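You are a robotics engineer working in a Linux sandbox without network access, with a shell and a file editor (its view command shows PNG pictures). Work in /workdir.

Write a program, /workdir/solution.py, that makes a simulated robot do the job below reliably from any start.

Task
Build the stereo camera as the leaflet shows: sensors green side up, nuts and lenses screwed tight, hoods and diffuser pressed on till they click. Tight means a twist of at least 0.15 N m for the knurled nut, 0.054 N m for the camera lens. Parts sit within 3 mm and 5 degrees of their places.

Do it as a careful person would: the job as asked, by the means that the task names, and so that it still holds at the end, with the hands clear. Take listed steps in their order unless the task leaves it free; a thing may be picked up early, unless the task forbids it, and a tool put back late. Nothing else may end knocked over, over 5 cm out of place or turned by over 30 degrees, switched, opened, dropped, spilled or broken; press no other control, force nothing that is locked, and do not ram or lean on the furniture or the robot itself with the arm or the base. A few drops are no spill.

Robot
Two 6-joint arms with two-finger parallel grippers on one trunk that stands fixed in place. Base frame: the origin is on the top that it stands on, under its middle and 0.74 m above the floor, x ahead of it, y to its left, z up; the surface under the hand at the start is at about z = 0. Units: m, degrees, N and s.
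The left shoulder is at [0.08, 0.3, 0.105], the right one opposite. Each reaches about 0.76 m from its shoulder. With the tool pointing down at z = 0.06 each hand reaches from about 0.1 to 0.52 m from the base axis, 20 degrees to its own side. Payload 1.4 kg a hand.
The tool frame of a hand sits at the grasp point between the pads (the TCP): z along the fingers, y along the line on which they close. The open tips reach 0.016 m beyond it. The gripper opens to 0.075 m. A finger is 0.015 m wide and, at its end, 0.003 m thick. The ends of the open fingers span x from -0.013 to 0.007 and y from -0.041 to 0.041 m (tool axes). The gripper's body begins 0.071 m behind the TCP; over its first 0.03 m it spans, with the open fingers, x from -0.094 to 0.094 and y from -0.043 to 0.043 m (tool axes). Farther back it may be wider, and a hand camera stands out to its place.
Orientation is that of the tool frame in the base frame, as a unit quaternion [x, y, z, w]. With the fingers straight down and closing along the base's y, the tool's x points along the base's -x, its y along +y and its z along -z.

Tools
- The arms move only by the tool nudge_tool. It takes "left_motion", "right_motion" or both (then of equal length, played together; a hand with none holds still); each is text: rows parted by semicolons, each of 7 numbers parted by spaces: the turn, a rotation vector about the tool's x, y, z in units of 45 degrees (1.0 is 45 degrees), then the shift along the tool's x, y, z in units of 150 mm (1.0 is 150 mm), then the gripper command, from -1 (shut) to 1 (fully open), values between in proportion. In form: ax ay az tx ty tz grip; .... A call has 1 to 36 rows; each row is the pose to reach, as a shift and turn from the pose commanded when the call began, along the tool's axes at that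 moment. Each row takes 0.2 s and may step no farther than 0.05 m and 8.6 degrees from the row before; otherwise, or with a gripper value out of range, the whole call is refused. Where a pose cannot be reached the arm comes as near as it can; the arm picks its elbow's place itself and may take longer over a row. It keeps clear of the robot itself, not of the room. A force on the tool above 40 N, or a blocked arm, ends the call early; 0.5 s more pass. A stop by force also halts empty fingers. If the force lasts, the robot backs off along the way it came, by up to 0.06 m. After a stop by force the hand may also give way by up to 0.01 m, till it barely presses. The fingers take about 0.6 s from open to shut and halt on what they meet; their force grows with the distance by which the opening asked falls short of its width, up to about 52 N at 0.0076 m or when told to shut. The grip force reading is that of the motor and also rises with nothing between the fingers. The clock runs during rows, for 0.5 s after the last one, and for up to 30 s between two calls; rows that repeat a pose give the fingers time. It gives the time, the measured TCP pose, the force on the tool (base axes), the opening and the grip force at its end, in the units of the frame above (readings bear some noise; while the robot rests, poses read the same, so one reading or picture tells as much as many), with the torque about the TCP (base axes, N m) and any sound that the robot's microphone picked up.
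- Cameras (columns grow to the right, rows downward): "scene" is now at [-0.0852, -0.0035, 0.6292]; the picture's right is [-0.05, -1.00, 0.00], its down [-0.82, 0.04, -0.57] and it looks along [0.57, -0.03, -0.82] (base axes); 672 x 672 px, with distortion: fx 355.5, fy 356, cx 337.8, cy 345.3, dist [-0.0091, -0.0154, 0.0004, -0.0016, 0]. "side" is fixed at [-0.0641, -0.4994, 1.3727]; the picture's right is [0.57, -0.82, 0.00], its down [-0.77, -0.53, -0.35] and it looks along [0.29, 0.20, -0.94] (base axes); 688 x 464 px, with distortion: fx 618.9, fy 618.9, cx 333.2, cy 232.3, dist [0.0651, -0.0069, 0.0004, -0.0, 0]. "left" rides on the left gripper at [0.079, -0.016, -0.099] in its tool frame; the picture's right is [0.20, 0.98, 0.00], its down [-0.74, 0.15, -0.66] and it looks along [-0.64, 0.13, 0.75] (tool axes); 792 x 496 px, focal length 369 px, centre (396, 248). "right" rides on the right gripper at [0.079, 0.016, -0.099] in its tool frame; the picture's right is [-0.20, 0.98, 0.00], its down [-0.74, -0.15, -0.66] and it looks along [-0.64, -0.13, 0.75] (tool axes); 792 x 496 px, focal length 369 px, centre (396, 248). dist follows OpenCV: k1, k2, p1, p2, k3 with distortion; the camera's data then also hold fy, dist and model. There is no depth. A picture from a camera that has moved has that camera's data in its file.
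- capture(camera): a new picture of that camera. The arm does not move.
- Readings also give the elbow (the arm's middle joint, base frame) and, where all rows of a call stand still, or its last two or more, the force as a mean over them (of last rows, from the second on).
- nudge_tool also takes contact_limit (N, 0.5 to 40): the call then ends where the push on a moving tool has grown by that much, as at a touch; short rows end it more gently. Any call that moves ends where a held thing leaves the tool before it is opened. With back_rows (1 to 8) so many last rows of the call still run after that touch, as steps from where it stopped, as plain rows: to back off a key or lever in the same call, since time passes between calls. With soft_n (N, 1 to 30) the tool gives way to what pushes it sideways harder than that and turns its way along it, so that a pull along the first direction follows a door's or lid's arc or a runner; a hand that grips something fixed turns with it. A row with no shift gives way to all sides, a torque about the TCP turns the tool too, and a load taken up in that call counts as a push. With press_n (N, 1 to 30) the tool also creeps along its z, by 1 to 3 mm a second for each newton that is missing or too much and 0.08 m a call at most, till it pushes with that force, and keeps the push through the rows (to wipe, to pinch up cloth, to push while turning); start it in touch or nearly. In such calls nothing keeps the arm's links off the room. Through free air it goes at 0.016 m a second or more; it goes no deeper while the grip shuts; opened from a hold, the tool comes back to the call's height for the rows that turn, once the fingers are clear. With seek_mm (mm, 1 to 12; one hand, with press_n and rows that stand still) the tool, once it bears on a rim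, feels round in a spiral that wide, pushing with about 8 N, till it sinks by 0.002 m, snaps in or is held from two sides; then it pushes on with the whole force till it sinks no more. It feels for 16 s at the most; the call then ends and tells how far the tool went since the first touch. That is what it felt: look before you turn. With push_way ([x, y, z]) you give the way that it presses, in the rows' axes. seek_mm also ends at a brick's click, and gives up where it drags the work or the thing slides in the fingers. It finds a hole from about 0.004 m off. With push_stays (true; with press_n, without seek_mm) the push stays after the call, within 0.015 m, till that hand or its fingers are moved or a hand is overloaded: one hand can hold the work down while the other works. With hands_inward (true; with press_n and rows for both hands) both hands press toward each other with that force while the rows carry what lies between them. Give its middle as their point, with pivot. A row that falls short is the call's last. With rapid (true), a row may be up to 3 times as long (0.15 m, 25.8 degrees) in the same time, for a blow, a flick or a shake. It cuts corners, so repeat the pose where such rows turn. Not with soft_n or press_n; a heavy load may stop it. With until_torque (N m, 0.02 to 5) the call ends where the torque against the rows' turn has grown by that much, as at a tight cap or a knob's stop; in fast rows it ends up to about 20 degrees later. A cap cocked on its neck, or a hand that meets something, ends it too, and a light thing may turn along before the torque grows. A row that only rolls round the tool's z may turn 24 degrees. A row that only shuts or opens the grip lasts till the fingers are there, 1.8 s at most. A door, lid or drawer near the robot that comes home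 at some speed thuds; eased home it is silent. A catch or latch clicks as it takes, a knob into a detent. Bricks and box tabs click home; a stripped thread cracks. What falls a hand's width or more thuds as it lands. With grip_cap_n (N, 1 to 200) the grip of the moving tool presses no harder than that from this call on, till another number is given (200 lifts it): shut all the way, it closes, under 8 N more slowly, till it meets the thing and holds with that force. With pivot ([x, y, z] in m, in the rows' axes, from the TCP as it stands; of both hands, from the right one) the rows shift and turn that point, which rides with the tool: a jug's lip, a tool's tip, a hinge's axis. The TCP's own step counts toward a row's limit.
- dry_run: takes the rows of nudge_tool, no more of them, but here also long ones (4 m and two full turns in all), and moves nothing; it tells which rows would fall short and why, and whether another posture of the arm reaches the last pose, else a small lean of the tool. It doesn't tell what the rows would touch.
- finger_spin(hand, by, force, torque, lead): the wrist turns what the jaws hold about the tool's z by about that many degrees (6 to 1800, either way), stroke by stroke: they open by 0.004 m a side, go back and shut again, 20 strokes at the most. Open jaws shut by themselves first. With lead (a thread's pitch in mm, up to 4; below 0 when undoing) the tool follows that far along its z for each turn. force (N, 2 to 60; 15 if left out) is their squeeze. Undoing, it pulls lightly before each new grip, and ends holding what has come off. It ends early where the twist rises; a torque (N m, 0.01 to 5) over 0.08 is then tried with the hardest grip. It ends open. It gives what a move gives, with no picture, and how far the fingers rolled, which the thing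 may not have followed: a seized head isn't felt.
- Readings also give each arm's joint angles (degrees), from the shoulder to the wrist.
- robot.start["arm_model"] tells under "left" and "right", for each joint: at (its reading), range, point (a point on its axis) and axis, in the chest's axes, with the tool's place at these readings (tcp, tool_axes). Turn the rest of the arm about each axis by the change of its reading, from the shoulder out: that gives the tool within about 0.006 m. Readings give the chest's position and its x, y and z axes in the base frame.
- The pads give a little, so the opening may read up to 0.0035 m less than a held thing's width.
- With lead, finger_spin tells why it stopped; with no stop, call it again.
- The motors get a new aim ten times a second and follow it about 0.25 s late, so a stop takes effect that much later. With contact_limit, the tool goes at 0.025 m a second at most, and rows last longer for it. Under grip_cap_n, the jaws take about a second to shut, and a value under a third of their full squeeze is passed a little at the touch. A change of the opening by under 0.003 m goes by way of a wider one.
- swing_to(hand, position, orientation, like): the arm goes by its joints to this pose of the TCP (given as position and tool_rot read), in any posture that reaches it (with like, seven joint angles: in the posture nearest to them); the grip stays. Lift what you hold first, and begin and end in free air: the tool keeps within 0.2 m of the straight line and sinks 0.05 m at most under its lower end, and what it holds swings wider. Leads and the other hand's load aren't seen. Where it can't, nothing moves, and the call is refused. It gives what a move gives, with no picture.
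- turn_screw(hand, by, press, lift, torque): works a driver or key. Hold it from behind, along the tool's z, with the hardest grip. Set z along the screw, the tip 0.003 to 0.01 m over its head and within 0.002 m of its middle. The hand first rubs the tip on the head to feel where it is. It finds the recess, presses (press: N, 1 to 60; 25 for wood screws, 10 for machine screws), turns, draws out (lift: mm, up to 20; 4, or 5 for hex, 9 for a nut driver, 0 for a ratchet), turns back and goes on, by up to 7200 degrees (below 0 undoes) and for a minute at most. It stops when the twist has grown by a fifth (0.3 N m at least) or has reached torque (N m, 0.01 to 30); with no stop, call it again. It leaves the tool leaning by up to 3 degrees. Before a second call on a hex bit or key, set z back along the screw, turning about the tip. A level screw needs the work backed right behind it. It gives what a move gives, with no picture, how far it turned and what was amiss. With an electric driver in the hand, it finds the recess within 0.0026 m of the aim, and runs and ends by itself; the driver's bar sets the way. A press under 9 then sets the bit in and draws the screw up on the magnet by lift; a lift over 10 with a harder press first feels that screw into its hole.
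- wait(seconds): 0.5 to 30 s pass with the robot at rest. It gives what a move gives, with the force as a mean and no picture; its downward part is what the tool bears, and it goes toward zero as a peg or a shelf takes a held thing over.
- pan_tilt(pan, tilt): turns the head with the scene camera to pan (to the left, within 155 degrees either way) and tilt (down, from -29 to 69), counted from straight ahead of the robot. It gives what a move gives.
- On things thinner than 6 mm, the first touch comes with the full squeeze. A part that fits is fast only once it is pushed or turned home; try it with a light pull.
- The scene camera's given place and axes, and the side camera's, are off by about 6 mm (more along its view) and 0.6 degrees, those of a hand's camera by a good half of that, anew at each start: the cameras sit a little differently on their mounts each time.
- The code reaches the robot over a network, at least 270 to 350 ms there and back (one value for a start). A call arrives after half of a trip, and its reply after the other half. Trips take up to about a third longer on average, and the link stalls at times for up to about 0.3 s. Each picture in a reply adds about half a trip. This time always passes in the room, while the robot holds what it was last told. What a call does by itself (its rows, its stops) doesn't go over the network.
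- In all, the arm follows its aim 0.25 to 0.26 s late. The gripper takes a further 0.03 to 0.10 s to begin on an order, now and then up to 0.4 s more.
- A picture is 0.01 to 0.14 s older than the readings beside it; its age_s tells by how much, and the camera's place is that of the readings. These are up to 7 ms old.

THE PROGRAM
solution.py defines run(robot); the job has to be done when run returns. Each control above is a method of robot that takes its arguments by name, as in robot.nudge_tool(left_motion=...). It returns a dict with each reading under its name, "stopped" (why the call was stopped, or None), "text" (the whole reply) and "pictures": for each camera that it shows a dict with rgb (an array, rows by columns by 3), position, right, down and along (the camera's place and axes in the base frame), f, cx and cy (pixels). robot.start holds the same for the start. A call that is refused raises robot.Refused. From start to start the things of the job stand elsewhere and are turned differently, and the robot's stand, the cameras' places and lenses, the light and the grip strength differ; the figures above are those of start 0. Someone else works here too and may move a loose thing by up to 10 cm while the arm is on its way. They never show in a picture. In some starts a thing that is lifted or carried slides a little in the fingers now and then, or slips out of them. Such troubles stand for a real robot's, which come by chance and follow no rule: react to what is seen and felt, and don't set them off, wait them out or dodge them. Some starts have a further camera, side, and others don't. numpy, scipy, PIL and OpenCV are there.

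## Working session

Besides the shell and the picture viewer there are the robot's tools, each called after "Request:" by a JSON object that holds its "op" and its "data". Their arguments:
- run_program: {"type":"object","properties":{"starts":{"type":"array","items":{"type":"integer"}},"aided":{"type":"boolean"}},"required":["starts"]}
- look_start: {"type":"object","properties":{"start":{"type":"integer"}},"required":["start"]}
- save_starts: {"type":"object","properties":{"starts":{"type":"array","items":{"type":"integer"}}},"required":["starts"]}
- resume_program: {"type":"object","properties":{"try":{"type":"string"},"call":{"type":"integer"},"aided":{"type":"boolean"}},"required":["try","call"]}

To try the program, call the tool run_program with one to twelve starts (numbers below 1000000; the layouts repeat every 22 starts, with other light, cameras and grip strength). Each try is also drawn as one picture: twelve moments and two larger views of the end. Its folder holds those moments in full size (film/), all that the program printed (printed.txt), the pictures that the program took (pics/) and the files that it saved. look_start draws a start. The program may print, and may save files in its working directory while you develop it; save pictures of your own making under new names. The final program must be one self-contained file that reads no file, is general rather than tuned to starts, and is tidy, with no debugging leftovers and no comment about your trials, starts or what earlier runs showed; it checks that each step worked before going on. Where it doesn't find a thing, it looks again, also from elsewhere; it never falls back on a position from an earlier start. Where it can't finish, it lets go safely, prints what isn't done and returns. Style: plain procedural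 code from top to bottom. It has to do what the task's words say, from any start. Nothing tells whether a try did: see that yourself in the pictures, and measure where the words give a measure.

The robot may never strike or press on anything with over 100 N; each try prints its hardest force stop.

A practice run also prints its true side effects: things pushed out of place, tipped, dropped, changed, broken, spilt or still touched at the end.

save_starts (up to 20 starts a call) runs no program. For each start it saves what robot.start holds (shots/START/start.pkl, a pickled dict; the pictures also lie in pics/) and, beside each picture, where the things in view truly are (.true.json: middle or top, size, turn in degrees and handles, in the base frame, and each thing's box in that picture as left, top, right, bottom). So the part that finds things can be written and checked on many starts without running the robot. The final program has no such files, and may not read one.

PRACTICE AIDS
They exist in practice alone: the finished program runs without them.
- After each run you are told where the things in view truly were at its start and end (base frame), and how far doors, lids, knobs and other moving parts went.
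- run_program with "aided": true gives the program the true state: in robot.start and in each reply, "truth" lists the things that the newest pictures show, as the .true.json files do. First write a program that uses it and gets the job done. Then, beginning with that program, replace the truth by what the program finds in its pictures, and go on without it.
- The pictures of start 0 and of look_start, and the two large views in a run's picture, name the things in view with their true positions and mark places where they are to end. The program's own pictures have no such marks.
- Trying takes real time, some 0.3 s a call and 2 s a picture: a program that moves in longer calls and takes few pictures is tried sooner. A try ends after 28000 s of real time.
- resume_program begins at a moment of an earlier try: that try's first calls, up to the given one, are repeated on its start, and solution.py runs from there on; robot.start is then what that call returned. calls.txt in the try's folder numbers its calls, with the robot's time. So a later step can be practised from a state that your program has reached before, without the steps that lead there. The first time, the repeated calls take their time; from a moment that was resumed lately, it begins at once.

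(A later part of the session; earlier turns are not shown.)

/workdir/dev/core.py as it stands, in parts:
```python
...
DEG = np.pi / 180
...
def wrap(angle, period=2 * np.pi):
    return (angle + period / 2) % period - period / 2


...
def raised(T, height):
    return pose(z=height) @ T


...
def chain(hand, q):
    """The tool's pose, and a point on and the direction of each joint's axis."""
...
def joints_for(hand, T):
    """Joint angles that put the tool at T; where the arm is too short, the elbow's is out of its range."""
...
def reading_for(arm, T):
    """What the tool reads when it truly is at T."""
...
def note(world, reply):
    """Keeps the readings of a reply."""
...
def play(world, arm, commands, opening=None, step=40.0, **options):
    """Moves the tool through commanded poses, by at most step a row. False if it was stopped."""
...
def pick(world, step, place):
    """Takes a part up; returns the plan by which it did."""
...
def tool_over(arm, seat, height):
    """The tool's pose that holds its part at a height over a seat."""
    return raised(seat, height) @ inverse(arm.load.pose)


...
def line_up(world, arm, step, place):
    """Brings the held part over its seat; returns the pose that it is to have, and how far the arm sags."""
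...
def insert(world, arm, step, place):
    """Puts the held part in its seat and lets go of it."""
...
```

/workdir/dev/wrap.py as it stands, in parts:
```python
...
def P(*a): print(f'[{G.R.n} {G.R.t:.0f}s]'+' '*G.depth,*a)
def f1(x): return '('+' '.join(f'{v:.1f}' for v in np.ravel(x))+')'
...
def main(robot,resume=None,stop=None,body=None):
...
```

```bash
cd /workdir; cut -c1-190 runs/028_start22/out.txt | sed -n 14,75p; echo; cut -c1-190 runs/028_start23/out.txt | sed -n 14,70p
```

```text
[68 148s] calibrated right (0.4 -1.0 1.1 -0.5 -0.3 -4.4 0.1 -0.2 0.6 0.2) (3.6 0.5 -0.0) mount (0.6 -2.2 -2.9) misfit (0.5 1.1 4.5)
[74 156s] room wall 46 643 leaflet (502.5 97.0) 44
[77 168s]  observe right True 5 of 20
[80 172s]  observe right True 3 of 20
[83 179s]  observe right True 3 of 20
[85 186s] surveyed 20 of 16 nut90:6 diff81@412,-388 proj74:6 hold87:1 boar66:4 hood91@722,-261 boar74:4 nut85:7 lens69:9 lens82:7 hold88:3 spac86:3 filt70:4 filt70:4 spac81:6 plat84:5 plat86
[85 186s] ===== sensor board -60 cpu38 00:04
[85 186s]  plan left pitch 0 q6 -11 w36 cost 0.8 True (330.3 178.3 17.0) trust 0.66
[88 191s]  observe left True 4 of 20
[88 191s]  plan left pitch 0 q6 -10 w36 cost 0.1 True (330.3 178.1 17.0) trust 0.79
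[102 209s]  picked open 35.3 su 0.97 (0.4 0.1 0.1 0.3 -0.4 0.0)
[106 214s]   load (-0.3 -0.1 -4.2 0.2 -0.7 -0.3) su 0.97
[106 214s]   work (0.6 -0.1 1.7 0.2 0.4 0.0) su 0.84
[109 218s]    !! nudge_tool stopped in row 4 (left hand): the held thing left the tool; the commanded pose is now the measured one {}
[110 220s] SETBACK the part left the fingers ['insert', 'line_up', 'go_over', 'travel', 'play']
Setback: the part left the fingers
[119 235s] round nut90:6 diff81@412,-388 proj74:5 hold87:1 hood91@722,-261 boar74:4 nut85:6 lens69:9 lens82:6 hold88:3 spac86:3 filt70:3 filt70:4 spac81:6 plat84:5 plat89:4 hood91:7 hood33@8
[119 235s] ===== sensor board -60 cpu45 00:05
[119 235s]  plan right pitch 0 q6 49 w36 cost 1.3 True (195.2 -145.2 17.0) trust 0.74
[122 248s]  observe right True 5 of 20
[122 248s]  plan right pitch 0 q6 48 w36 cost 0.4 True (195.2 -145.2 17.0) trust 0.79
[139 271s]  picked open 35.7 su 0.94 (3.0 0.0 1.3 0.4 -1.0 -0.2)
[143 276s]   work (-0.5 -0.0 -1.0 -0.2 -0.5 -0.1) su 0.84
[145 278s]   work (0.3 0.2 -0.8 -0.2 0.2 0.3) su 0.87
[145 278s]   lined (-2.8 3.2 22.7 -0.0 0.4 -0.3) F(0.6 -0.9 0.1) sag 1.7
[150 288s]   lower 12.0 (-2.2 1.7 20.0 -0.3 0.2 0.0) F(-0.6 1.6 10.1) aim (0.0 0.0)
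[156 299s]   lower 12.0 (-1.3 1.9 20.1 -0.5 0.1 0.4) F(-1.1 1.2 4.6) aim (0.0 0.0)
[162 310s]   lower 12.0 (-2.2 0.9 20.0 -0.6 0.1 0.3) F(-0.2 0.8 8.5) aim (0.0 0.0)
[168 321s]   lower 12.0 (-2.3 2.8 20.2 -0.4 0.2 0.3) F(0.5 0.3 6.4) aim (0.0 0.0)
[174 332s]   lower 12.0 (-2.4 3.4 20.0 0.1 0.3 0.1) F(-0.2 1.4 7.2) aim (0.0 0.0)
[180 343s]   lower 12.0 (-1.9 1.3 19.9 -0.4 -0.1 0.0) F(0.3 1.0 6.6) aim (0.0 0.0)
[186 354s]   lower 12.0 (-2.3 3.7 19.9 -0.1 0.2 1.3) F(-1.1 0.3 5.7) aim (0.0 0.0)
[192 365s]   lower 12.0 (-2.4 1.6 19.8 -0.4 0.3 -1.1) F(0.0 0.9 5.9) aim (0.0 0.0)
[198 376s]   lower 12.0 (-1.7 1.7 19.8 -0.7 0.2 0.3) F(-0.4 0.3 4.9) aim (0.0 0.0)
[204 388s]   lower 12.0 (-1.9 1.8 19.8 -0.4 0.1 1.3) F(0.4 1.0 7.3) aim (0.0 0.0)
[210 398s]   lower 12.0 (-2.0 3.3 19.7 0.1 0.1 -1.1) F(0.7 0.8 6.0) aim (0.0 0.0)
[216 410s]   lower 12.0 (-2.0 1.9 19.6 -0.4 0.2 0.1) F(-0.3 1.0 6.6) aim (0.0 0.0)
[222 421s]   lower 12.0 (-2.3 2.4 19.6 -0.3 0.2 1.5) F(0.2 0.5 4.8) aim (0.0 0.0)
[228 432s]   lower 12.0 (-2.3 2.8 19.6 -0.3 0.4 -1.1) F(0.3 1.2 6.1) aim (0.0 0.0)
[234 443s]   lower 12.0 (-2.0 2.3 19.7 -0.5 0.1 0.4) F(-0.3 1.6 5.2) aim (0.0 0.0)
[240 454s]   lower 12.0 (-2.6 3.9 19.8 -0.3 0.2 1.3) F(0.4 0.1 4.4) aim (0.0 0.0)
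[241 456s] SETBACK the sensor board found no way in ['main', 'run', 'build_in', 'insert', 'find_way_in']
Setback: the sensor board found no way in
[241 456s]  set down
[257 484s] round nut90:6 diff81@412,-388 proj74:5 hold87:1 hood91@722,-261 nut85:6 lens69:9 lens82:6 hold89:3 spac86:3 filt70:3 filt70:4 spac81:6 plat84:5 plat89:4 hood91:7 hood33@855,-246 d
[257 484s] ===== sensor board -60 cpu53 00:10
[257 484s]  plan right pitch 0 q6 -6 w36 cost 1.1 True (180.3 64.5 17.0) trust 1.00
[260 497s]  observe right True 5 of 19
[260 497s]  plan right pitch 0 q6 -6 w36 cost 0.3 True (180.8 64.4 17.0) trust 1.00
[277 520s]  picked open 35.7 su 0.99 (0.3 0.1 1.5 0.1 0.7 0.0)
[281 527s]   work (2.6 -0.0 -0.5 -0.0 -0.2 -0.1) su 0.92
[283 528s]   work (-0.2 -0.1 -0.4 -0.0 -0.2 0.0) su 0.91
[283 528s]   lined (3.4 -5.0 23.9 -1.2 -0.3 -0.1) F(1.7 0.9 -0.7) sag 5.2
[288 539s]   lower 12.0 (2.3 -5.0 19.8 -0.1 -0.2 0.3) F(0.1 -1.5 10.4) aim (0.0 0.0)
[294 551s]   lower 12.0 (2.5 -4.0 19.8 -0.2 -0.1 0.3) F(1.3 0.5 7.4) aim (0.0 0.0)
[300 563s]   lower 12.0 (2.5 -4.7 20.0 -0.3 -0.0 0.3) F(0.9 -0.5 9.3) aim (0.0 0.0)
[306 574s]   lower 12.0 (1.9 -4.9 19.9 -0.1 -0.0 0.4) F(1.3 0.5 6.6) aim (0.0 0.0)
[312 586s]   lower 12.0 (1.5 -4.8 19.8 -0.2 0.0 0.3) F(-0.4 -0.7 9.9) aim (0.0 0.0)
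[318 598s]   lower 12.0 (2.6 -4.6 20.0 -0.2 0.0 0.2) F(0.7 -0.6 7.2) aim (0.0 0.0)
[324 610s]   lower 12.0 (2.1 -3.9 19.9 0.1 -0.2 1.4) F(0.0 0.0 6.1) aim (0.0 0.0)
[330 622s]   lower 12.0 (3.1 -4.7 19.9 0.2 -0.4 -1.3) F(-0.1 0.0 5.0) aim (0.0 0.0)
[336 634s]   lower 12.0 (2.7 -4.4 19.9 0.0 0.0 0.3) F(1.1 -0.1 6.8) aim (0.0 0.0)

[68 145s] calibrated right (0.5 -0.8 0.4 -2.8 -2.7 -2.8 0.1 0.1 0.5 0.4) (-6.6 6.6 -0.9) mount (1.7 -0.7 -2.0) misfit (0.5 1.2 3.4)
[74 153s] room wall -0 796 leaflet (543.0 129.0) 1
[74 153s] surveyed 20 of 16 nut83:4 nut84:3 diff88@286,-72 lens76:5 hood84@308,-169 proj87:5 hood90:3 hold83:5 hold87:4 lens66:2 boar71:2 spac73:4 filt48:5 filt58:5 plat95:3 plat82:2 diff33@
[74 153s] ===== sensor board -60 cpu38 00:03
[74 153s]  plan left pitch 0 q6 3 w36 cost 0.8 True (234.3 489.4 17.0) trust 0.66
[77 165s]  observe left True 2 of 20
[77 165s]  plan left pitch 0 q6 1 w36 cost 0.3 True (234.2 489.8 17.0) trust 0.79
[88 178s]  picked open 35.4 su 0.89 (-0.9 0.0 -1.8 0.3 -0.1 -0.2)
[92 184s]   work (0.6 -0.1 0.2 0.2 0.3 -0.2) su 0.95
[94 186s]   work (-0.4 0.1 0.3 0.2 0.2 0.0) su 0.88
[94 186s]   lined (-0.2 0.5 25.5 0.2 -0.1 -0.1) F(-0.1 -0.4 -1.1) sag 0.0
[97 192s]   lower 12.0 (0.8 -0.2 12.6 -0.2 -0.2 -0.1) F(-0.2 -0.2 0.2) aim (0.0 0.0)
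[98 194s]   lower -6.0 (1.4 -0.3 0.6 -0.4 0.0 -0.1) F(0.4 0.4 6.2) aim (0.8 -0.1)
[99 194s]   held True (0.3 -0.0 0.4) along -0.5 across 0.1
[102 198s]   seen z 0.26 su 0.99
[102 198s] ===== sensor board 60 cpu40 00:04
[102 198s]  plan left pitch -12 q6 44 w36 cost 1.9 True (153.0 339.9 15.6) trust 0.71
[103 198s]    dry left hand would fall short: row 12.. (row 12: the arm would meet the robot's body; short by 0.007 m and 0.0 degrees; no clear posture reaches the last
[103 198s] SETBACK no free way was found ['build_in', 'pick', 'approach', 'go_over', 'travel']
Setback: no free way was found
[103 198s] ===== sensor board 60 cpu40 00:04
[103 198s]  plan left pitch -12 q6 44 w36 cost 5.9 True (153.0 339.9 15.6) trust 0.71
[104 198s]    dry left hand would fall short: row 12.. (row 12: the arm would meet the robot's body; short by 0.007 m and 0.0 degrees; no clear posture reaches the last
[104 198s] SETBACK no free way was found ['build_in', 'pick', 'approach', 'go_over', 'travel']
Setback: no free way was found
[104 198s] ===== sensor board 60 cpu40 00:04
[104 198s]  plan left pitch -12 q6 44 w36 cost 9.9 True (153.0 339.9 15.6) trust 0.71
[105 198s]    dry left hand would fall short: row 12.. (row 12: the arm would meet the robot's body; short by 0.007 m and 0.0 degrees; no clear posture reaches the last
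[105 198s] SETBACK no free way was found ['build_in', 'pick', 'approach', 'go_over', 'travel']
Setback: no free way was found
[105 198s] ===== sensor board 60 cpu40 00:04
[105 198s]  plan left pitch -12 q6 44 w36 cost 13.9 True (153.0 339.9 15.6) trust 0.71
[106 198s]    dry left hand would fall short: row 12.. (row 12: the arm would meet the robot's body; short by 0.007 m and 0.0 degrees; no clear posture reaches the last
[106 198s] SETBACK no free way was found ['build_in', 'pick', 'approach', 'go_over', 'travel']
Setback: no free way was found
[106 198s] ===== sensor board 60 cpu40 00:04
[106 198s]  plan left pitch -12 q6 44 w36 cost 17.9 True (153.0 339.9 15.6) trust 0.71
[107 198s]    dry left hand would fall short: row 12.. (row 12: the arm would meet the robot's body; short by 0.007 m and 0.0 degrees; no clear posture reaches the last
[107 198s] SETBACK no free way was found ['build_in', 'pick', 'approach', 'go_over', 'travel']
Setback: no free way was found
[107 198s] ===== sensor board 60 cpu41 00:04
[107 198s]  plan left pitch -12 q6 44 w36 cost 21.9 True (153.0 339.9 15.6) trust 0.71
[108 198s]    dry left hand would fall short: row 12.. (row 12: the arm would meet the robot's body; short by 0.007 m and 0.0 degrees; no clear posture reaches the last
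[108 198s] SETBACK no free way was found ['build_in', 'pick', 'approach', 'go_over', 'travel']
Setback: no free way was found
[108 198s] ===== sensor board 60 cpu41 00:04
[108 198s]  plan left pitch -12 q6 44 w36 cost 25.9 True (153.0 339.9 15.6) trust 0.71
[109 198s]    dry left hand would fall short: row 12.. (row 12: the arm would meet the robot's body; short by 0.007 m and 0.0 degrees; no clear posture reaches the last
[109 198s] SETBACK no free way was found ['build_in', 'pick', 'approach', 'go_over', 'travel']
Setback: no free way was found
[109 198s] ===== sensor board 60 cpu41 00:04
[109 198s]  plan left pitch -12 q6 44 w36 cost 29.9 True (153.0 339.9 15.6) trust 0.71
[110 198s]    dry left hand would fall short: row 12.. (row 12: the arm would meet the robot's body; short by 0.007 m and 0.0 degrees; no clear posture reaches the last
[110 198s] SETBACK no free way was found ['build_in', 'pick', 'approach', 'go_over', 'travel']
Setback: no free way was found
[110 198s] ===== sensor board 60 cpu41 00:04
[110 198s]  plan left pitch -12 q6 44 w36 cost 33.9 True (153.0 339.9 15.6) trust 0.71
```

```bash
cd /workdir; grep -n "def settle" -A22 src_025/d_motion.py; grep -n "settle" src_025/*.py; grep -n "def line_up" -A75 src_025/*.py | cut -d- -f3- | cut -c1-130; grep lined runs/025_*/out.txt | awk '{print $4,$5,$6}' | tr -d '(' | python -c "
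import sys,numpy as np
a=np.array([list(map(float,l.split()[:3])) for l in sys.stdin]); print(len(a),np.percentile(np.hypot(a[:,0],a[:,1]),[25,50,75,90,100]))"
```

```text
71:def settle(world, arm, goal, within=0.6, tries=3):
72-    """Shakes off the joints' friction till the fingertips stand over where they do at the goal."""
73-    command, wanted = arm.command, reading_for(arm, goal)
74-    for attempt in range(tries):
75-        if length((apply(arm.reading, (0, 0, TIP)) - apply(wanted, (0, 0, TIP)))[:2]) < within:
76-            break
77-        lack = untwist(inverse(arm.reading) @ wanted) * (1 + 0.4 * attempt)
78-        play(world, arm, [command @ twist(lack)] * 2 + [command])
79-
80-
81-def set_opening(world, arm, opening, **options):
82-    play(world, arm, [arm.command], opening, **options)
83-
84-
85-def take_aim(world, arm):
86-    """Makes the present pose the commanded one."""
87-    arm.command = arm.reading
88-    note(world, world.robot.swing_to(hand=arm.hand, position=list(arm.command[:3, 3] / 1000),
89-                                     orientation=list(Rotation.from_matrix(arm.command[:3, :3]).as_quat())))
90-
91-
92-def leaned(hand, T, angle):
93-    """T leaned forward about the TCP, away from the arm's base."""
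src_025/d_motion.py:71:def settle(world, arm, goal, within=0.6, tries=3):
src_025/j_steps.py:60:    settle(world, arm, grip, within=1.0)
src_025/j_steps.py:151:    settle(world, arm, tool_at(lift + 2.5))
src_025/j_steps.py:278:        settle(world, arm, tool_at(0), within=1.5)
src_025/j_steps.py:121:def line_up(world, arm, step, place):
    """Brings the held part just over its seat; returns the pose that the part is to have."""
    space, work = obstacles(world), known(world, world.work_kind)[0].spot.pose
    cost, turned = best_seat(world, space, arm, step, place, arm.load)
    if cost == np.inf:
        set_down(world, arm, step, arm)
        raise Setback("the part cannot go in as it is held")
    seat, lift = pose(place, 0, step.home) @ turned, step.entry - step.home

    def tool_at(height):
        return raised(work @ seat, height) @ inverse(arm.load.pose)

    def measure():
        view = look(world, arm)
        return find_work(world, view, work, [(step.kind.shape, find_load(arm, view))])

    if step.kind.radius > 50:
        asides = [pose(*offset * work[:3, 1]) @ tool_at(lift + 16) for offset in (-50, 50)]
        first = min(asides, key=lambda T: strain(space, arm, [T], hand_points(arm, arm.opening)))
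    else:
        first = tool_at(lift + 9)
    follow(world, arm, go_over(world, space, arm, first), step=8)
    sag = max(0, (arm.command - arm.reading)[2, 3])
    work = measure()
    if step.kind.radius > 50:
        follow(world, arm, [within_reach(arm, tool_at(lift + 9 + sag))], step=8)
    else:
        follow(world, arm, [tool_at(lift + 4 + sag)], step=1.5)
        work = measure()
    follow(world, arm, [tool_at(lift + 2.5 + sag)], step=1.5)
    settle(world, arm, tool_at(lift + 2.5))
    return work @ seat


def height_over(arm, seat):
    """How far the held part is above its seat."""
    return (inverse(seat) @ tool_pose(arm) @ arm.load.pose)[2, 3]


def lower(world, arm, seat, height, step):
    play(world, arm, [reading_for(arm, raised(seat, height) @ inverse(arm.load.pose))], step=step)


def feel_in(world, arm, seat):
    """Lets the robot feel round for the way in; returns the seat where the part has then got to."""
    play(world, arm, [arm.command] * 2, press_n=3, seek_mm=3, push_way=list(-arm.command[2, :3]))
    take_aim(world, arm)
    return pose(*(tool_pose(arm) @ arm.load.pose - seat)[:2, 3]) @ seat


def slide_in(world, arm, step, seat):
    """Slides the held part down as far as it goes by itself; returns the seat as felt, or None if it sticks."""
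    lift = step.entry - step.home
    for depth, pace, enough in ((lift - 7, 1, lift - step.lead), (step.stop - 6, 3, step.stop + 2.5)):
        lower(world, arm, seat, depth, pace)
        if height_over(arm, seat) > enough:
            felt = feel_in(world, arm, seat)
            if height_over(arm, seat) > enough or apart(felt, seat)[0] > 5:
                return None
            seat = felt
    return seat


def held_in_seat(world, arm, step, place):
    """Whether a picture shows the held part in its seat. Pictures tell less along the line of sight."""
    view = look(world, arm)
    T = find_load(arm, view)
    work = find_work(world, view, known(world, world.work_kind)[0].spot.pose, [(step.kind.shape, T)])
    off = T[:3, 3] - apply(work, (place, 0, step.home + step.stop * (step.fix == "screw")))
    sight = T[:3, 3] - view.pose[:3, 3]
    return length(np.cross(off, sight)) / length(sight) < 2.2 and length(off) < 5


def press_home(world, arm, seat, clicks):
    """Presses the held part down till it clicks."""
    for depth in (8, 12, 17, 24):
137 [ 0.36055513  0.56568542  1.08166538  1.95391259 10.8415866 ]
```

```bash
cd /workdir; ls runs/028_start22/*.gz | head -20 | tr '\n' ' '; grep -c . runs/028_start22/calls.txt; sed -n 255,259p runs/028_start22/calls.txt | cut -c1-100; cat > solution.py <<'EOF'
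import sys
sys.path.insert(0,'/workdir/dev')
import wrap,core,numpy as np
from core import *
from wrap import P,f1
def body(w):
    step,place=w.to_do[0]; plan=core.pick(w,step,place); a=plan.arm
    seat,sag=core.line_up(w,a,step,place); h=a.hand
    def show(tag):
        qc,q=joints_for(h,a.command),joints_for(h,a.reading)
        P(tag,'e',np.round((qc-q)/DEG,2),'q',np.round((q-q0)/DEG,2),'d',f1((a.reading-a.command)[:3,3]),'F',f1(a.force))
    T0=reading_for(a,tool_over(a,seat,step.lift+25)); q0=joints_for(h,T0); print(q0/DEG)
    show('lined')
    play(w,a,[T0],step=2); show('up')
    for z in (-4,-8,-12,-12,-12,-8,-4,0,-6,-12):
        play(w,a,[raised(T0,z)],step=1.5); show(f'z{z}')
    for j in (0,4,5):
        for d in (.3,.6,1,1.5,1.2,.9,.5,0,-.5,-1,0):
            q=q0.copy(); q[j]+=d*DEG*(1 if j==0 else 2); play(w,a,[chain(h,q)[0]]); show(f'j{j} {d}')
    T=raised(T0,-5); play(w,a,[T]); show('before')
    for i in range(3):
        note(w,w.robot.wait(seconds=2)); show('wait')
def run(robot):
    wrap.main(robot,resume='/workdir/runs/028_start22/w257.pkl.gz',body=body)
EOF
```

```text
runs/028_start22/w110.pkl.gz runs/028_start22/w119.pkl.gz runs/028_start22/w241.pkl.gz runs/028_start22/w257.pkl.gz runs/028_start22/w379.pkl.gz runs/028_start22/w395.pkl.gz runs/028_start22/w429.pkl.gz runs/028_start22/w445.pkl.gz runs/028_start22/w481.pkl.gz runs/028_start22/w497.pkl.gz runs/028_start22/w622.pkl.gz runs/028_start22/w637.pkl.gz runs/028_start22/w671.pkl.gz runs/028_start22/w687.pkl.gz runs/028_start22/w725.pkl.gz runs/028_start22/w741.pkl.gz runs/028_start22/w781.pkl.gz runs/028_start22/w797.pkl.gz runs/028_start22/w85.pkl.gz 844
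255 481.1 s capture
256 483.8 s pan_tilt
257 484.2 s capture
258 491.0 s dry_run
259 497.1 s nudge_tool
```

Request:
{"op": "resume_program", "data": {"try": "028_start22", "call": 257}}

```text
start 22: the program crashed; ended at 484 s after 0 calls; force stops 0; side effects: none; picture: runs/029_start22/film.png
truly, at the start (base frame, m): camera back plate middle [0.351, -0.063, 0.027], turned 132.0 degrees; sensor board middle [0.193, -0.148, 0.004], turned 102.0 degrees; light filter middle [0.185, 0.187, 0.016], turned -26.0 degrees; lens holder middle [0.066, 0.143, 0.012], turned -147.0 degrees; brass spacer middle [0.138, -0.166, 0.015], turned 133.0 degrees; sensor board middle [0.331, 0.174, 0.004], turned 141.0 degrees; light filter middle [0.251, 0.155, 0.016], turned -26.0 degrees; lens holder middle [0.201, -0.031, 0.012], turned 110.0 degrees; brass spacer middle [0.433, -0.031, 0.015], turned -70.0 degrees; blue projector middle [0.417, 0.07, 0.023], turned 68.0 degrees; orange front plate middle [0.316, -0.155, 0.019], turned -50.0 degrees; knurled nut middle [0.565, -0.079, 0.008], turned -174.0 degrees; camera lens middle [0.591, -0.467, 0.017], turned -57.0 degrees; lens hood middle [0.489, -0.33, 0.018], turned -67.0 degrees; knurled nut middle [0.381, -0.327, 0.008], turned 139.0 degrees; camera lens middle [0.534, -0.18, 0.017], turned 114.0 degrees
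truly, at the end (base frame, m): camera back plate middle [0.351, -0.063, 0.027], turned 132.0 degrees; sensor board middle [0.18, 0.062, 0.004], turned 60.0 degrees; light filter middle [0.185, 0.187, 0.016], turned -26.0 degrees; lens holder middle [0.066, 0.143, 0.012], turned -147.0 degrees; brass spacer middle [0.138, -0.166, 0.015], turned 133.0 degrees; sensor board middle [0.311, -0.019, 0.012], turned 133.0 degrees; light filter middle [0.251, 0.155, 0.016], turned -26.0 degrees; lens holder middle [0.201, -0.031, 0.012], turned 110.0 degrees; brass spacer middle [0.433, -0.031, 0.015], turned -70.0 degrees; blue projector middle [0.417, 0.07, 0.023], turned 68.0 degrees; orange front plate middle [0.316, -0.155, 0.019], turned -50.0 degrees; knurled nut middle [0.565, -0.079, 0.008], turned -174.0 degrees; camera lens middle [0.591, -0.467, 0.017], turned -57.0 degrees; lens hood middle [0.489, -0.33, 0.018], turned -67.0 degrees; knurled nut middle [0.381, -0.327, 0.008], turned 139.0 degrees; camera lens middle [0.534, -0.18, 0.017], turned 114.0 degrees
Traceback (most recent call last):
  File "solution.py", line 24, in run
    wrap.main(robot,resume='/workdir/runs/028_start22/w257.pkl.gz',body=body)
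    ^^^^^^^^^
AttributeError: 'function' object has no attribute 'main'
```

```bash
cd /workdir; sed -i 's/^import wrap,core,numpy as np/import wrap as W,core,numpy as np/; s/    wrap.main/    W.main/' solution.py
```

```text
(no output)
```

Request:
{"op": "resume_program", "data": {"try": "028_start22", "call": 257}}

```text
start 22: the program ran to its end; ended at 585 s after 74 calls; force stops 0; side effects: cam sensor0 is still touched; picture: runs/030_start22/film.png
truly, at the start (base frame, m): camera back plate middle [0.351, -0.063, 0.027], turned 132.0 degrees; sensor board middle [0.193, -0.148, 0.004], turned 102.0 degrees; light filter middle [0.185, 0.187, 0.016], turned -26.0 degrees; lens holder middle [0.066, 0.143, 0.012], turned -147.0 degrees; brass spacer middle [0.138, -0.166, 0.015], turned 133.0 degrees; sensor board middle [0.331, 0.174, 0.004], turned 141.0 degrees; light filter middle [0.251, 0.155, 0.016], turned -26.0 degrees; lens holder middle [0.201, -0.031, 0.012], turned 110.0 degrees; brass spacer middle [0.433, -0.031, 0.015], turned -70.0 degrees; blue projector middle [0.417, 0.07, 0.023], turned 68.0 degrees; orange front plate middle [0.316, -0.155, 0.019], turned -50.0 degrees; knurled nut middle [0.565, -0.079, 0.008], turned -174.0 degrees; camera lens middle [0.591, -0.467, 0.017], turned -57.0 degrees; lens hood middle [0.489, -0.33, 0.018], turned -67.0 degrees; knurled nut middle [0.381, -0.327, 0.008], turned 139.0 degrees; camera lens middle [0.534, -0.18, 0.017], turned 114.0 degrees
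truly, at the end (base frame, m): camera back plate middle [0.351, -0.063, 0.027], turned 132.0 degrees; sensor board middle [0.312, -0.028, 0.047], turned -48.0 degrees; light filter middle [0.185, 0.187, 0.016], turned -26.0 degrees; lens holder middle [0.066, 0.143, 0.012], turned -147.0 degrees; brass spacer middle [0.138, -0.166, 0.015], turned 133.0 degrees; sensor board middle [0.311, -0.019, 0.012], turned 133.0 degrees; light filter middle [0.251, 0.155, 0.016], turned -26.0 degrees; lens holder middle [0.201, -0.031, 0.012], turned 110.0 degrees; brass spacer middle [0.433, -0.031, 0.015], turned -70.0 degrees; blue projector middle [0.417, 0.07, 0.023], turned 68.0 degrees; orange front plate middle [0.316, -0.155, 0.019], turned -50.0 degrees; knurled nut middle [0.565, -0.079, 0.008], turned -174.0 degrees; camera lens middle [0.591, -0.467, 0.017], turned -57.0 degrees; lens hood middle [0.489, -0.33, 0.018], turned -67.0 degrees; knurled nut middle [0.381, -0.327, 0.008], turned 139.0 degrees; camera lens middle [0.534, -0.18, 0.017], turned 114.0 degrees
```

```bash
cd /workdir; cat runs/030_start22/out.txt | cut -c1-170
```

```text
[257 484s]  plan right pitch 0 q6 -6 w36 cost 1.1 True (180.3 64.5 17.0) trust 1.00
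[260 491s]  observe right True 5 of 19
[260 491s]  plan right pitch 0 q6 -6 w36 cost 0.3 True (180.8 64.5 17.0) trust 1.00
[277 514s]  picked open 35.7 su 0.98 (1.9 0.1 1.6 0.2 0.2 0.1)
[281 520s]   work (1.8 0.1 -0.0 -0.3 -0.3 -0.1) su 0.88
[283 522s]   work (1.0 -0.0 -0.2 -0.0 -0.2 0.0) su 0.87
[283 522s]   lined (1.6 -5.6 24.5 -0.8 -0.9 0.2) F(-0.8 -1.1 -1.4) sag 4.9
[ 41.38  23.99  -1.66 -22.02   0.63 -84.91]
[283 522s] lined e [ 0.16  0.48 -1.64  0.65  0.42 -0.42] q [ 0.23  0.45  3.93 -3.57 -0.94 -0.02] d (-2.6 -5.3 -4.3) F (-0.8 -1.1 -1.4)
[284 525s] up e [ 0.18  0.04 -1.83  0.97  0.69 -0.28] q [-0.18 -0.04  1.83 -0.97 -0.69  0.28] d (-1.6 -5.7 -8.1) F (-0.3 -0.6 -1.9)
[285 527s] z-4 e [ 0.19  0.22 -1.41  0.63  0.69 -0.29] q [-0.19 -0.08  2.13 -1.49 -0.69  0.29] d (-1.0 -5.3 -5.2) F (0.0 0.4 -0.3)
[286 528s] z-8 e [ 0.13  0.4  -1.37  0.72  0.79 -0.23] q [-0.13 -0.11  2.79 -2.43 -0.79  0.23] d (-0.6 -4.8 -4.0) F (-0.8 0.5 -0.7)
[287 530s] z-12 e [ 0.14  0.57 -1.32  0.49  0.79 -0.24] q [-0.14 -0.11  3.42 -3.06 -0.79  0.24] d (-1.0 -5.2 -2.7) F (0.3 0.5 -0.1)
[288 531s] z-12 e [ 0.15  0.58 -1.34  0.5   0.79 -0.25] q [-0.15 -0.12  3.44 -3.07 -0.79  0.25] d (-1.0 -5.3 -2.7) F (0.3 -0.2 -0.5)
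[289 532s] z-12 e [ 0.15  0.58 -1.35  0.52  0.79 -0.25] q [-0.15 -0.12  3.46 -3.09 -0.79  0.25] d (-1.0 -5.3 -2.8) F (1.2 0.8 -0.7)
[290 533s] z-8 e [ 0.19  0.29 -1.75  0.9   0.69 -0.29] q [-0.19  0.    3.17 -2.61 -0.69  0.29] d (-1.5 -5.7 -6.2) F (-0.3 0.3 -1.2)
[291 535s] z-4 e [ 0.17  0.2  -1.89  1.03  0.74 -0.27] q [-0.17 -0.06  2.61 -1.88 -0.74  0.27] d (-1.6 -5.8 -7.4) F (-0.1 0.4 -1.9)
[292 536s] z0 e [ 0.21  0.17 -2.14  1.31  0.74 -0.31] q [-0.21 -0.17  2.14 -1.31 -0.74  0.31] d (-1.4 -6.0 -8.7) F (-0.5 0.3 -0.7)
[293 538s] z-6 e [ 0.15  0.39 -1.36  0.62  0.84 -0.24] q [-0.15 -0.17  2.44 -1.91 -0.84  0.24] d (-0.7 -5.2 -4.1) F (-0.1 0.7 -1.0)
[294 540s] z-12 e [ 0.16  0.58 -1.25  0.57  0.84 -0.26] q [-0.16 -0.12  3.36 -3.14 -0.84  0.26] d (-0.3 -5.0 -2.4) F (-0.3 0.6 -0.7)
[295 541s] j0 0.3 e [ 0.4   0.27 -2.28  1.24  0.8  -0.3 ] q [-0.1  -0.27  2.28 -1.24 -0.8   0.3 ] d (-1.1 -7.5 -8.7) F (-0.3 -0.2 -1.9)
[296 542s] j0 0.6 e [ 0.52  0.14 -1.54  0.68  0.64 -0.49] q [ 0.08 -0.14  1.54 -0.68 -0.64  0.49] d (0.1 -7.0 -6.2) F (0.9 0.8 -0.2)
[297 543s] j0 1 e [ 0.57  0.17 -1.56  0.78  0.59 -0.54] q [ 0.43 -0.17  1.56 -0.78 -0.59  0.54] d (0.5 -6.9 -6.1) F (-0.8 0.5 -1.1)
[298 544s] j0 1.5 e [ 0.48  0.26 -1.74  0.92  0.68 -0.42] q [ 1.02 -0.26  1.74 -0.92 -0.68  0.42] d (0.2 -6.8 -6.4) F (0.3 0.5 -0.5)
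[299 545s] j0 1.2 e [ 0.26  0.16 -1.6   0.77  0.74 -0.39] q [ 0.94 -0.16  1.6  -0.77 -0.74  0.39] d (-0.8 -5.9 -6.4) F (-0.6 -0.3 -0.6)
[300 546s] j0 0.9 e [ 0.22  0.17 -1.59  0.81  0.59 -0.65] q [ 0.68 -0.17  1.59 -0.81 -0.59  0.65] d (-1.3 -5.4 -6.2) F (-0.7 -0.1 -1.5)
[301 547s] j0 0.5 e [ 0.12  0.27 -1.67  0.84  0.69 -0.44] q [ 0.38 -0.27  1.67 -0.84 -0.69  0.44] d (-1.7 -5.2 -6.0) F (-0.2 -0.2 -1.2)
[302 548s] j0 0 e [ 0.39  0.14 -1.52  0.71  0.49 -0.75] q [-0.39 -0.14  1.52 -0.71 -0.49  0.75] d (-0.8 -6.1 -6.0) F (0.6 1.4 -1.3)
[303 549s] j0 -0.5 e [ 0.12  0.08 -1.45  0.66  0.65 -0.57] q [-0.62 -0.08  1.45 -0.66 -0.65  0.57] d (-1.8 -5.1 -6.2) F (0.5 -0.6 0.5)
[304 550s] j0 -1 e [ 0.14  0.21 -1.61  0.8   0.6  -0.52] q [-1.14 -0.21  1.61 -0.8  -0.6   0.52] d (-1.9 -5.1 -6.1) F (-0.8 0.0 -1.7)
[305 551s] j0 0 e [ 0.43  0.23 -1.66  0.86  0.69 -0.27] q [-0.43 -0.23  1.66 -0.86 -0.69  0.27] d (-0.0 -6.4 -6.2) F (0.9 0.1 0.4)
[306 552s] j4 0.3 e [ 0.44  0.25 -1.64  0.82  1.04 -0.54] q [-0.44 -0.25  1.64 -0.82 -0.44  0.54] d (0.5 -7.4 -6.3) F (1.3 0.1 -0.5)
[307 554s] j4 0.6 e [ 0.35  0.16 -1.6   0.82  1.02 -0.35] q [-0.35 -0.16  1.6  -0.82  0.18  0.35] d (0.3 -6.8 -6.7) F (0.0 -0.2 -0.4)
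[308 555s] j4 1 e [ 0.56  0.26 -1.67  0.87  0.75 -0.57] q [-0.56 -0.26  1.67 -0.87  1.25  0.57] d (0.6 -7.2 -6.2) F (0.1 0.5 -0.2)
[309 556s] j4 1.5 e [ 0.44  0.26 -1.69  0.88  0.72 -0.57] q [-0.44 -0.26  1.69 -0.88  2.28  0.57] d (-0.0 -6.6 -6.3) F (-0.3 0.6 -1.0)
[310 557s] j4 1.2 e [ 0.48  0.19 -1.53  0.69  0.43 -0.61] q [-0.48 -0.19  1.53 -0.69  1.97  0.61] d (-0.5 -6.3 -5.8) F (2.0 0.6 -0.7)
[311 558s] j4 0.9 e [ 0.45  0.16 -1.53  0.78  0.19 -0.57] q [-0.45 -0.16  1.53 -0.78  1.61  0.57] d (-0.8 -5.4 -5.7) F (0.0 0.6 -0.8)
[312 559s] j4 0.5 e [ 0.47  0.26 -1.59  0.75  0.42 -0.48] q [-0.47 -0.26  1.59 -0.75  0.58  0.48] d (-0.5 -6.1 -5.6) F (0.3 0.4 -1.6)
[313 560s] j4 0 e [ 0.46  0.17 -1.52  0.73  0.34 -0.57] q [-0.46 -0.17  1.52 -0.73 -0.34  0.57] d (-0.6 -5.9 -5.7) F (-0.9 -0.5 -1.7)
[314 561s] j4 -0.5 e [ 0.46  0.19 -1.54  0.79  0.21 -0.56] q [-0.46 -0.19  1.54 -0.79 -1.21  0.56] d (-0.7 -5.5 -5.6) F (-0.1 0.1 -1.7)
[315 562s] j4 -1 e [ 0.31  0.15 -1.49  0.69  0.29 -0.5 ] q [-0.31 -0.15  1.49 -0.69 -2.29  0.5 ] d (-1.5 -5.1 -5.6) F (-0.5 -0.7 -1.5)
[316 563s] j4 0 e [ 0.32  0.22 -1.63  0.81  1.1  -0.42] q [-0.32 -0.22  1.63 -0.81 -1.1   0.42] d (0.1 -7.0 -6.5) F (-0.1 0.6 -1.1)
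[317 564s] j5 0.3 e [ 0.35  0.28 -1.73  0.95  1.05 -0.1 ] q [-0.35 -0.28  1.73 -0.95 -1.05  0.7 ] d (0.4 -6.7 -6.5) F (-1.2 0.9 0.0)
[318 565s] j5 0.6 e [ 0.32  0.29 -1.73  0.93  1.06 -0.2 ] q [-0.32 -0.29  1.73 -0.93 -1.06  1.4 ] d (0.2 -6.7 -6.4) F (1.3 0.0 -0.3)
[319 566s] j5 1 e [ 0.32  0.25 -1.64  0.84  0.96 -0.16] q [-0.32 -0.25  1.64 -0.84 -0.96  2.16] d (0.0 -6.4 -6.2) F (-0.4 0.9 -0.2)
[320 567s] j5 1.5 e [ 0.4   0.22 -1.57  0.81  0.97 -0.43] q [-0.4  -0.22  1.57 -0.81 -0.97  3.43] d (0.4 -6.9 -6.1) F (-0.2 0.4 -2.0)
[321 568s] j5 1.2 e [ 0.38  0.23 -1.6   0.81  0.97 -0.55] q [-0.38 -0.23  1.6  -0.81 -0.97  2.95] d (0.2 -6.9 -6.1) F (0.8 0.8 -1.5)
[322 570s] j5 0.9 e [ 0.38  0.25 -1.62  0.82  0.97 -0.78] q [-0.38 -0.25  1.62 -0.82 -0.97  2.58] d (0.0 -7.0 -6.1) F (0.3 0.8 -0.8)
[323 571s] j5 0.5 e [ 0.35  0.27 -1.64  0.82  0.96 -0.79] q [-0.35 -0.27  1.64 -0.82 -0.96  1.79] d (-0.2 -7.0 -6.1) F (-0.3 -0.6 -0.2)
[324 572s] j5 0 e [ 0.28  0.27 -1.59  0.81  1.06 -0.85] q [-0.28 -0.27  1.59 -0.81 -1.06  0.85] d (-0.2 -6.8 -5.9) F (0.7 0.1 -0.1)
[325 573s] j5 -0.5 e [ 0.34  0.24 -1.58  0.78  0.95 -0.82] q [-0.34 -0.24  1.58 -0.78 -0.95 -0.18] d (-0.3 -6.8 -6.0) F (0.2 0.7 -0.4)
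[326 574s] j5 -1 e [ 0.36  0.25 -1.53  0.71  0.94 -0.71] q [-0.36 -0.25  1.53 -0.71 -0.94 -1.29] d (-0.1 -6.9 -5.7) F (1.5 0.0 -0.4)
[327 575s] j5 0 e [ 0.34  0.37 -1.68  0.91  1.   -0.08] q [-0.34 -0.37  1.68 -0.91 -1.    0.08] d (0.4 -6.5 -5.7) F (0.5 0.6 -0.5)
[328 576s] before e [ 0.36  0.53 -1.58  0.65  1.   -0.2 ] q [-0.36 -0.35  2.48 -1.73 -1.    0.2 ] d (-0.0 -7.0 -4.3) F (0.3 -0.2 -0.4)
[329 579s] wait e [ 0.35  0.54 -1.61  0.66  1.   -0.19] q [-0.35 -0.36  2.5  -1.74 -1.    0.19] d (-0.1 -7.0 -4.3) F (0.5 0.3 -1.2)
[330 582s] wait e [ 0.32  0.47 -1.49  0.52  1.05 -0.16] q [-0.32 -0.29  2.39 -1.59 -1.05  0.16] d (-0.2 -7.0 -4.3) F (0.5 0.4 -0.8)
[331 584s] wait e [ 0.32  0.47 -1.49  0.52  1.05 -0.16] q [-0.32 -0.29  2.39 -1.59 -1.05  0.16] d (-0.2 -7.0 -4.3) F (0.6 0.4 -0.8)
```

```bash
cd /workdir; grep -n "take_aim" src_025/*.py src/*.py; grep -n "arm.command = " src_025/*.py; grep -n "lined" runs/025_*/out.txt | awk '{gsub(/\(/,"",$4); d=sqrt($4*$4+$5*$5); if (d>1.5) print $1,$4,$5,$6,$NF}' | head -30; grep -n '!!' runs/028_start22/out.txt | cut -c1-220 | head
```

```text
src_025/d_motion.py:85:def take_aim(world, arm):
src_025/j_steps.py:167:    take_aim(world, arm)
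src/d_motion.py:87:def take_aim(world, arm):
src/l_build.py:105:        take_aim(world, arm)
src_025/d_motion.py:55:        arm.command = arm.reading if stopped else poses[first:first + 36][-1]
src_025/d_motion.py:87:    arm.command = arm.reading
src_025/e_views.py:123:        arm.command = arm.reading
runs/025_start0/out.txt:25:[86 0.4 1.9 22.9 0.4)
runs/025_start10/out.txt:121:[266 -2.0 -0.4 4.6 1.9)
runs/025_start10/out.txt:151:[321 -1.3 1.1 49.6 1.7)
runs/025_start10/out.txt:164:[350 -0.3 2.1 18.4 2.0)
runs/025_start10/out.txt:237:[502 -3.6 -0.1 14.5 1.4)
runs/025_start10/out.txt:306:[638 0.8 -1.4 7.9 0.9)
runs/025_start10/out.txt:315:[653 2.1 -1.9 8.4 0.4)
runs/025_start13/out.txt:123:[268 -1.4 0.7 6.5 0.0)
runs/025_start13/out.txt:242:[519 -2.2 0.6 14.5 2.0)
runs/025_start13/out.txt:289:[623 1.0 1.7 10.2 0.7)
runs/025_start13/out.txt:340:[727 -0.5 1.6 7.9 0.9)
runs/025_start13/out.txt:361:[766 -1.6 1.3 8.1 0.8)
runs/025_start2/out.txt:168:[344 0.1 -2.5 19.4 3.4)
runs/025_start2/out.txt:326:[758 -1.2 1.5 7.3 1.5)
runs/025_start7/out.txt:125:[269 0.4 1.6 14.3 -1.6)
runs/025_start7/out.txt:132:[282 -0.6 -2.0 11.3 3.3)
runs/025_start7/out.txt:183:[387 -1.4 0.9 47.8 1.3)
runs/025_start7/out.txt:202:[426 -0.1 2.1 19.1 3.5)
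runs/025_start7/out.txt:269:[565 -0.2 1.8 14.2 1.5)
runs/025_start7/out.txt:326:[687 1.6 -1.9 8.0 0.8)
runs/025_start8/out.txt:60:[148 -1.6 -1.3 24.5 3.8)
runs/025_start8/out.txt:81:[194 -2.6 -1.1 23.8 3.3)
runs/025_start9/out.txt:148:[183 2.7 10.5 19.3 10.9)
27:[109 218s]    !! nudge_tool stopped in row 4 (left hand): the held thing left the tool; the commanded pose is now the measured one {}
```

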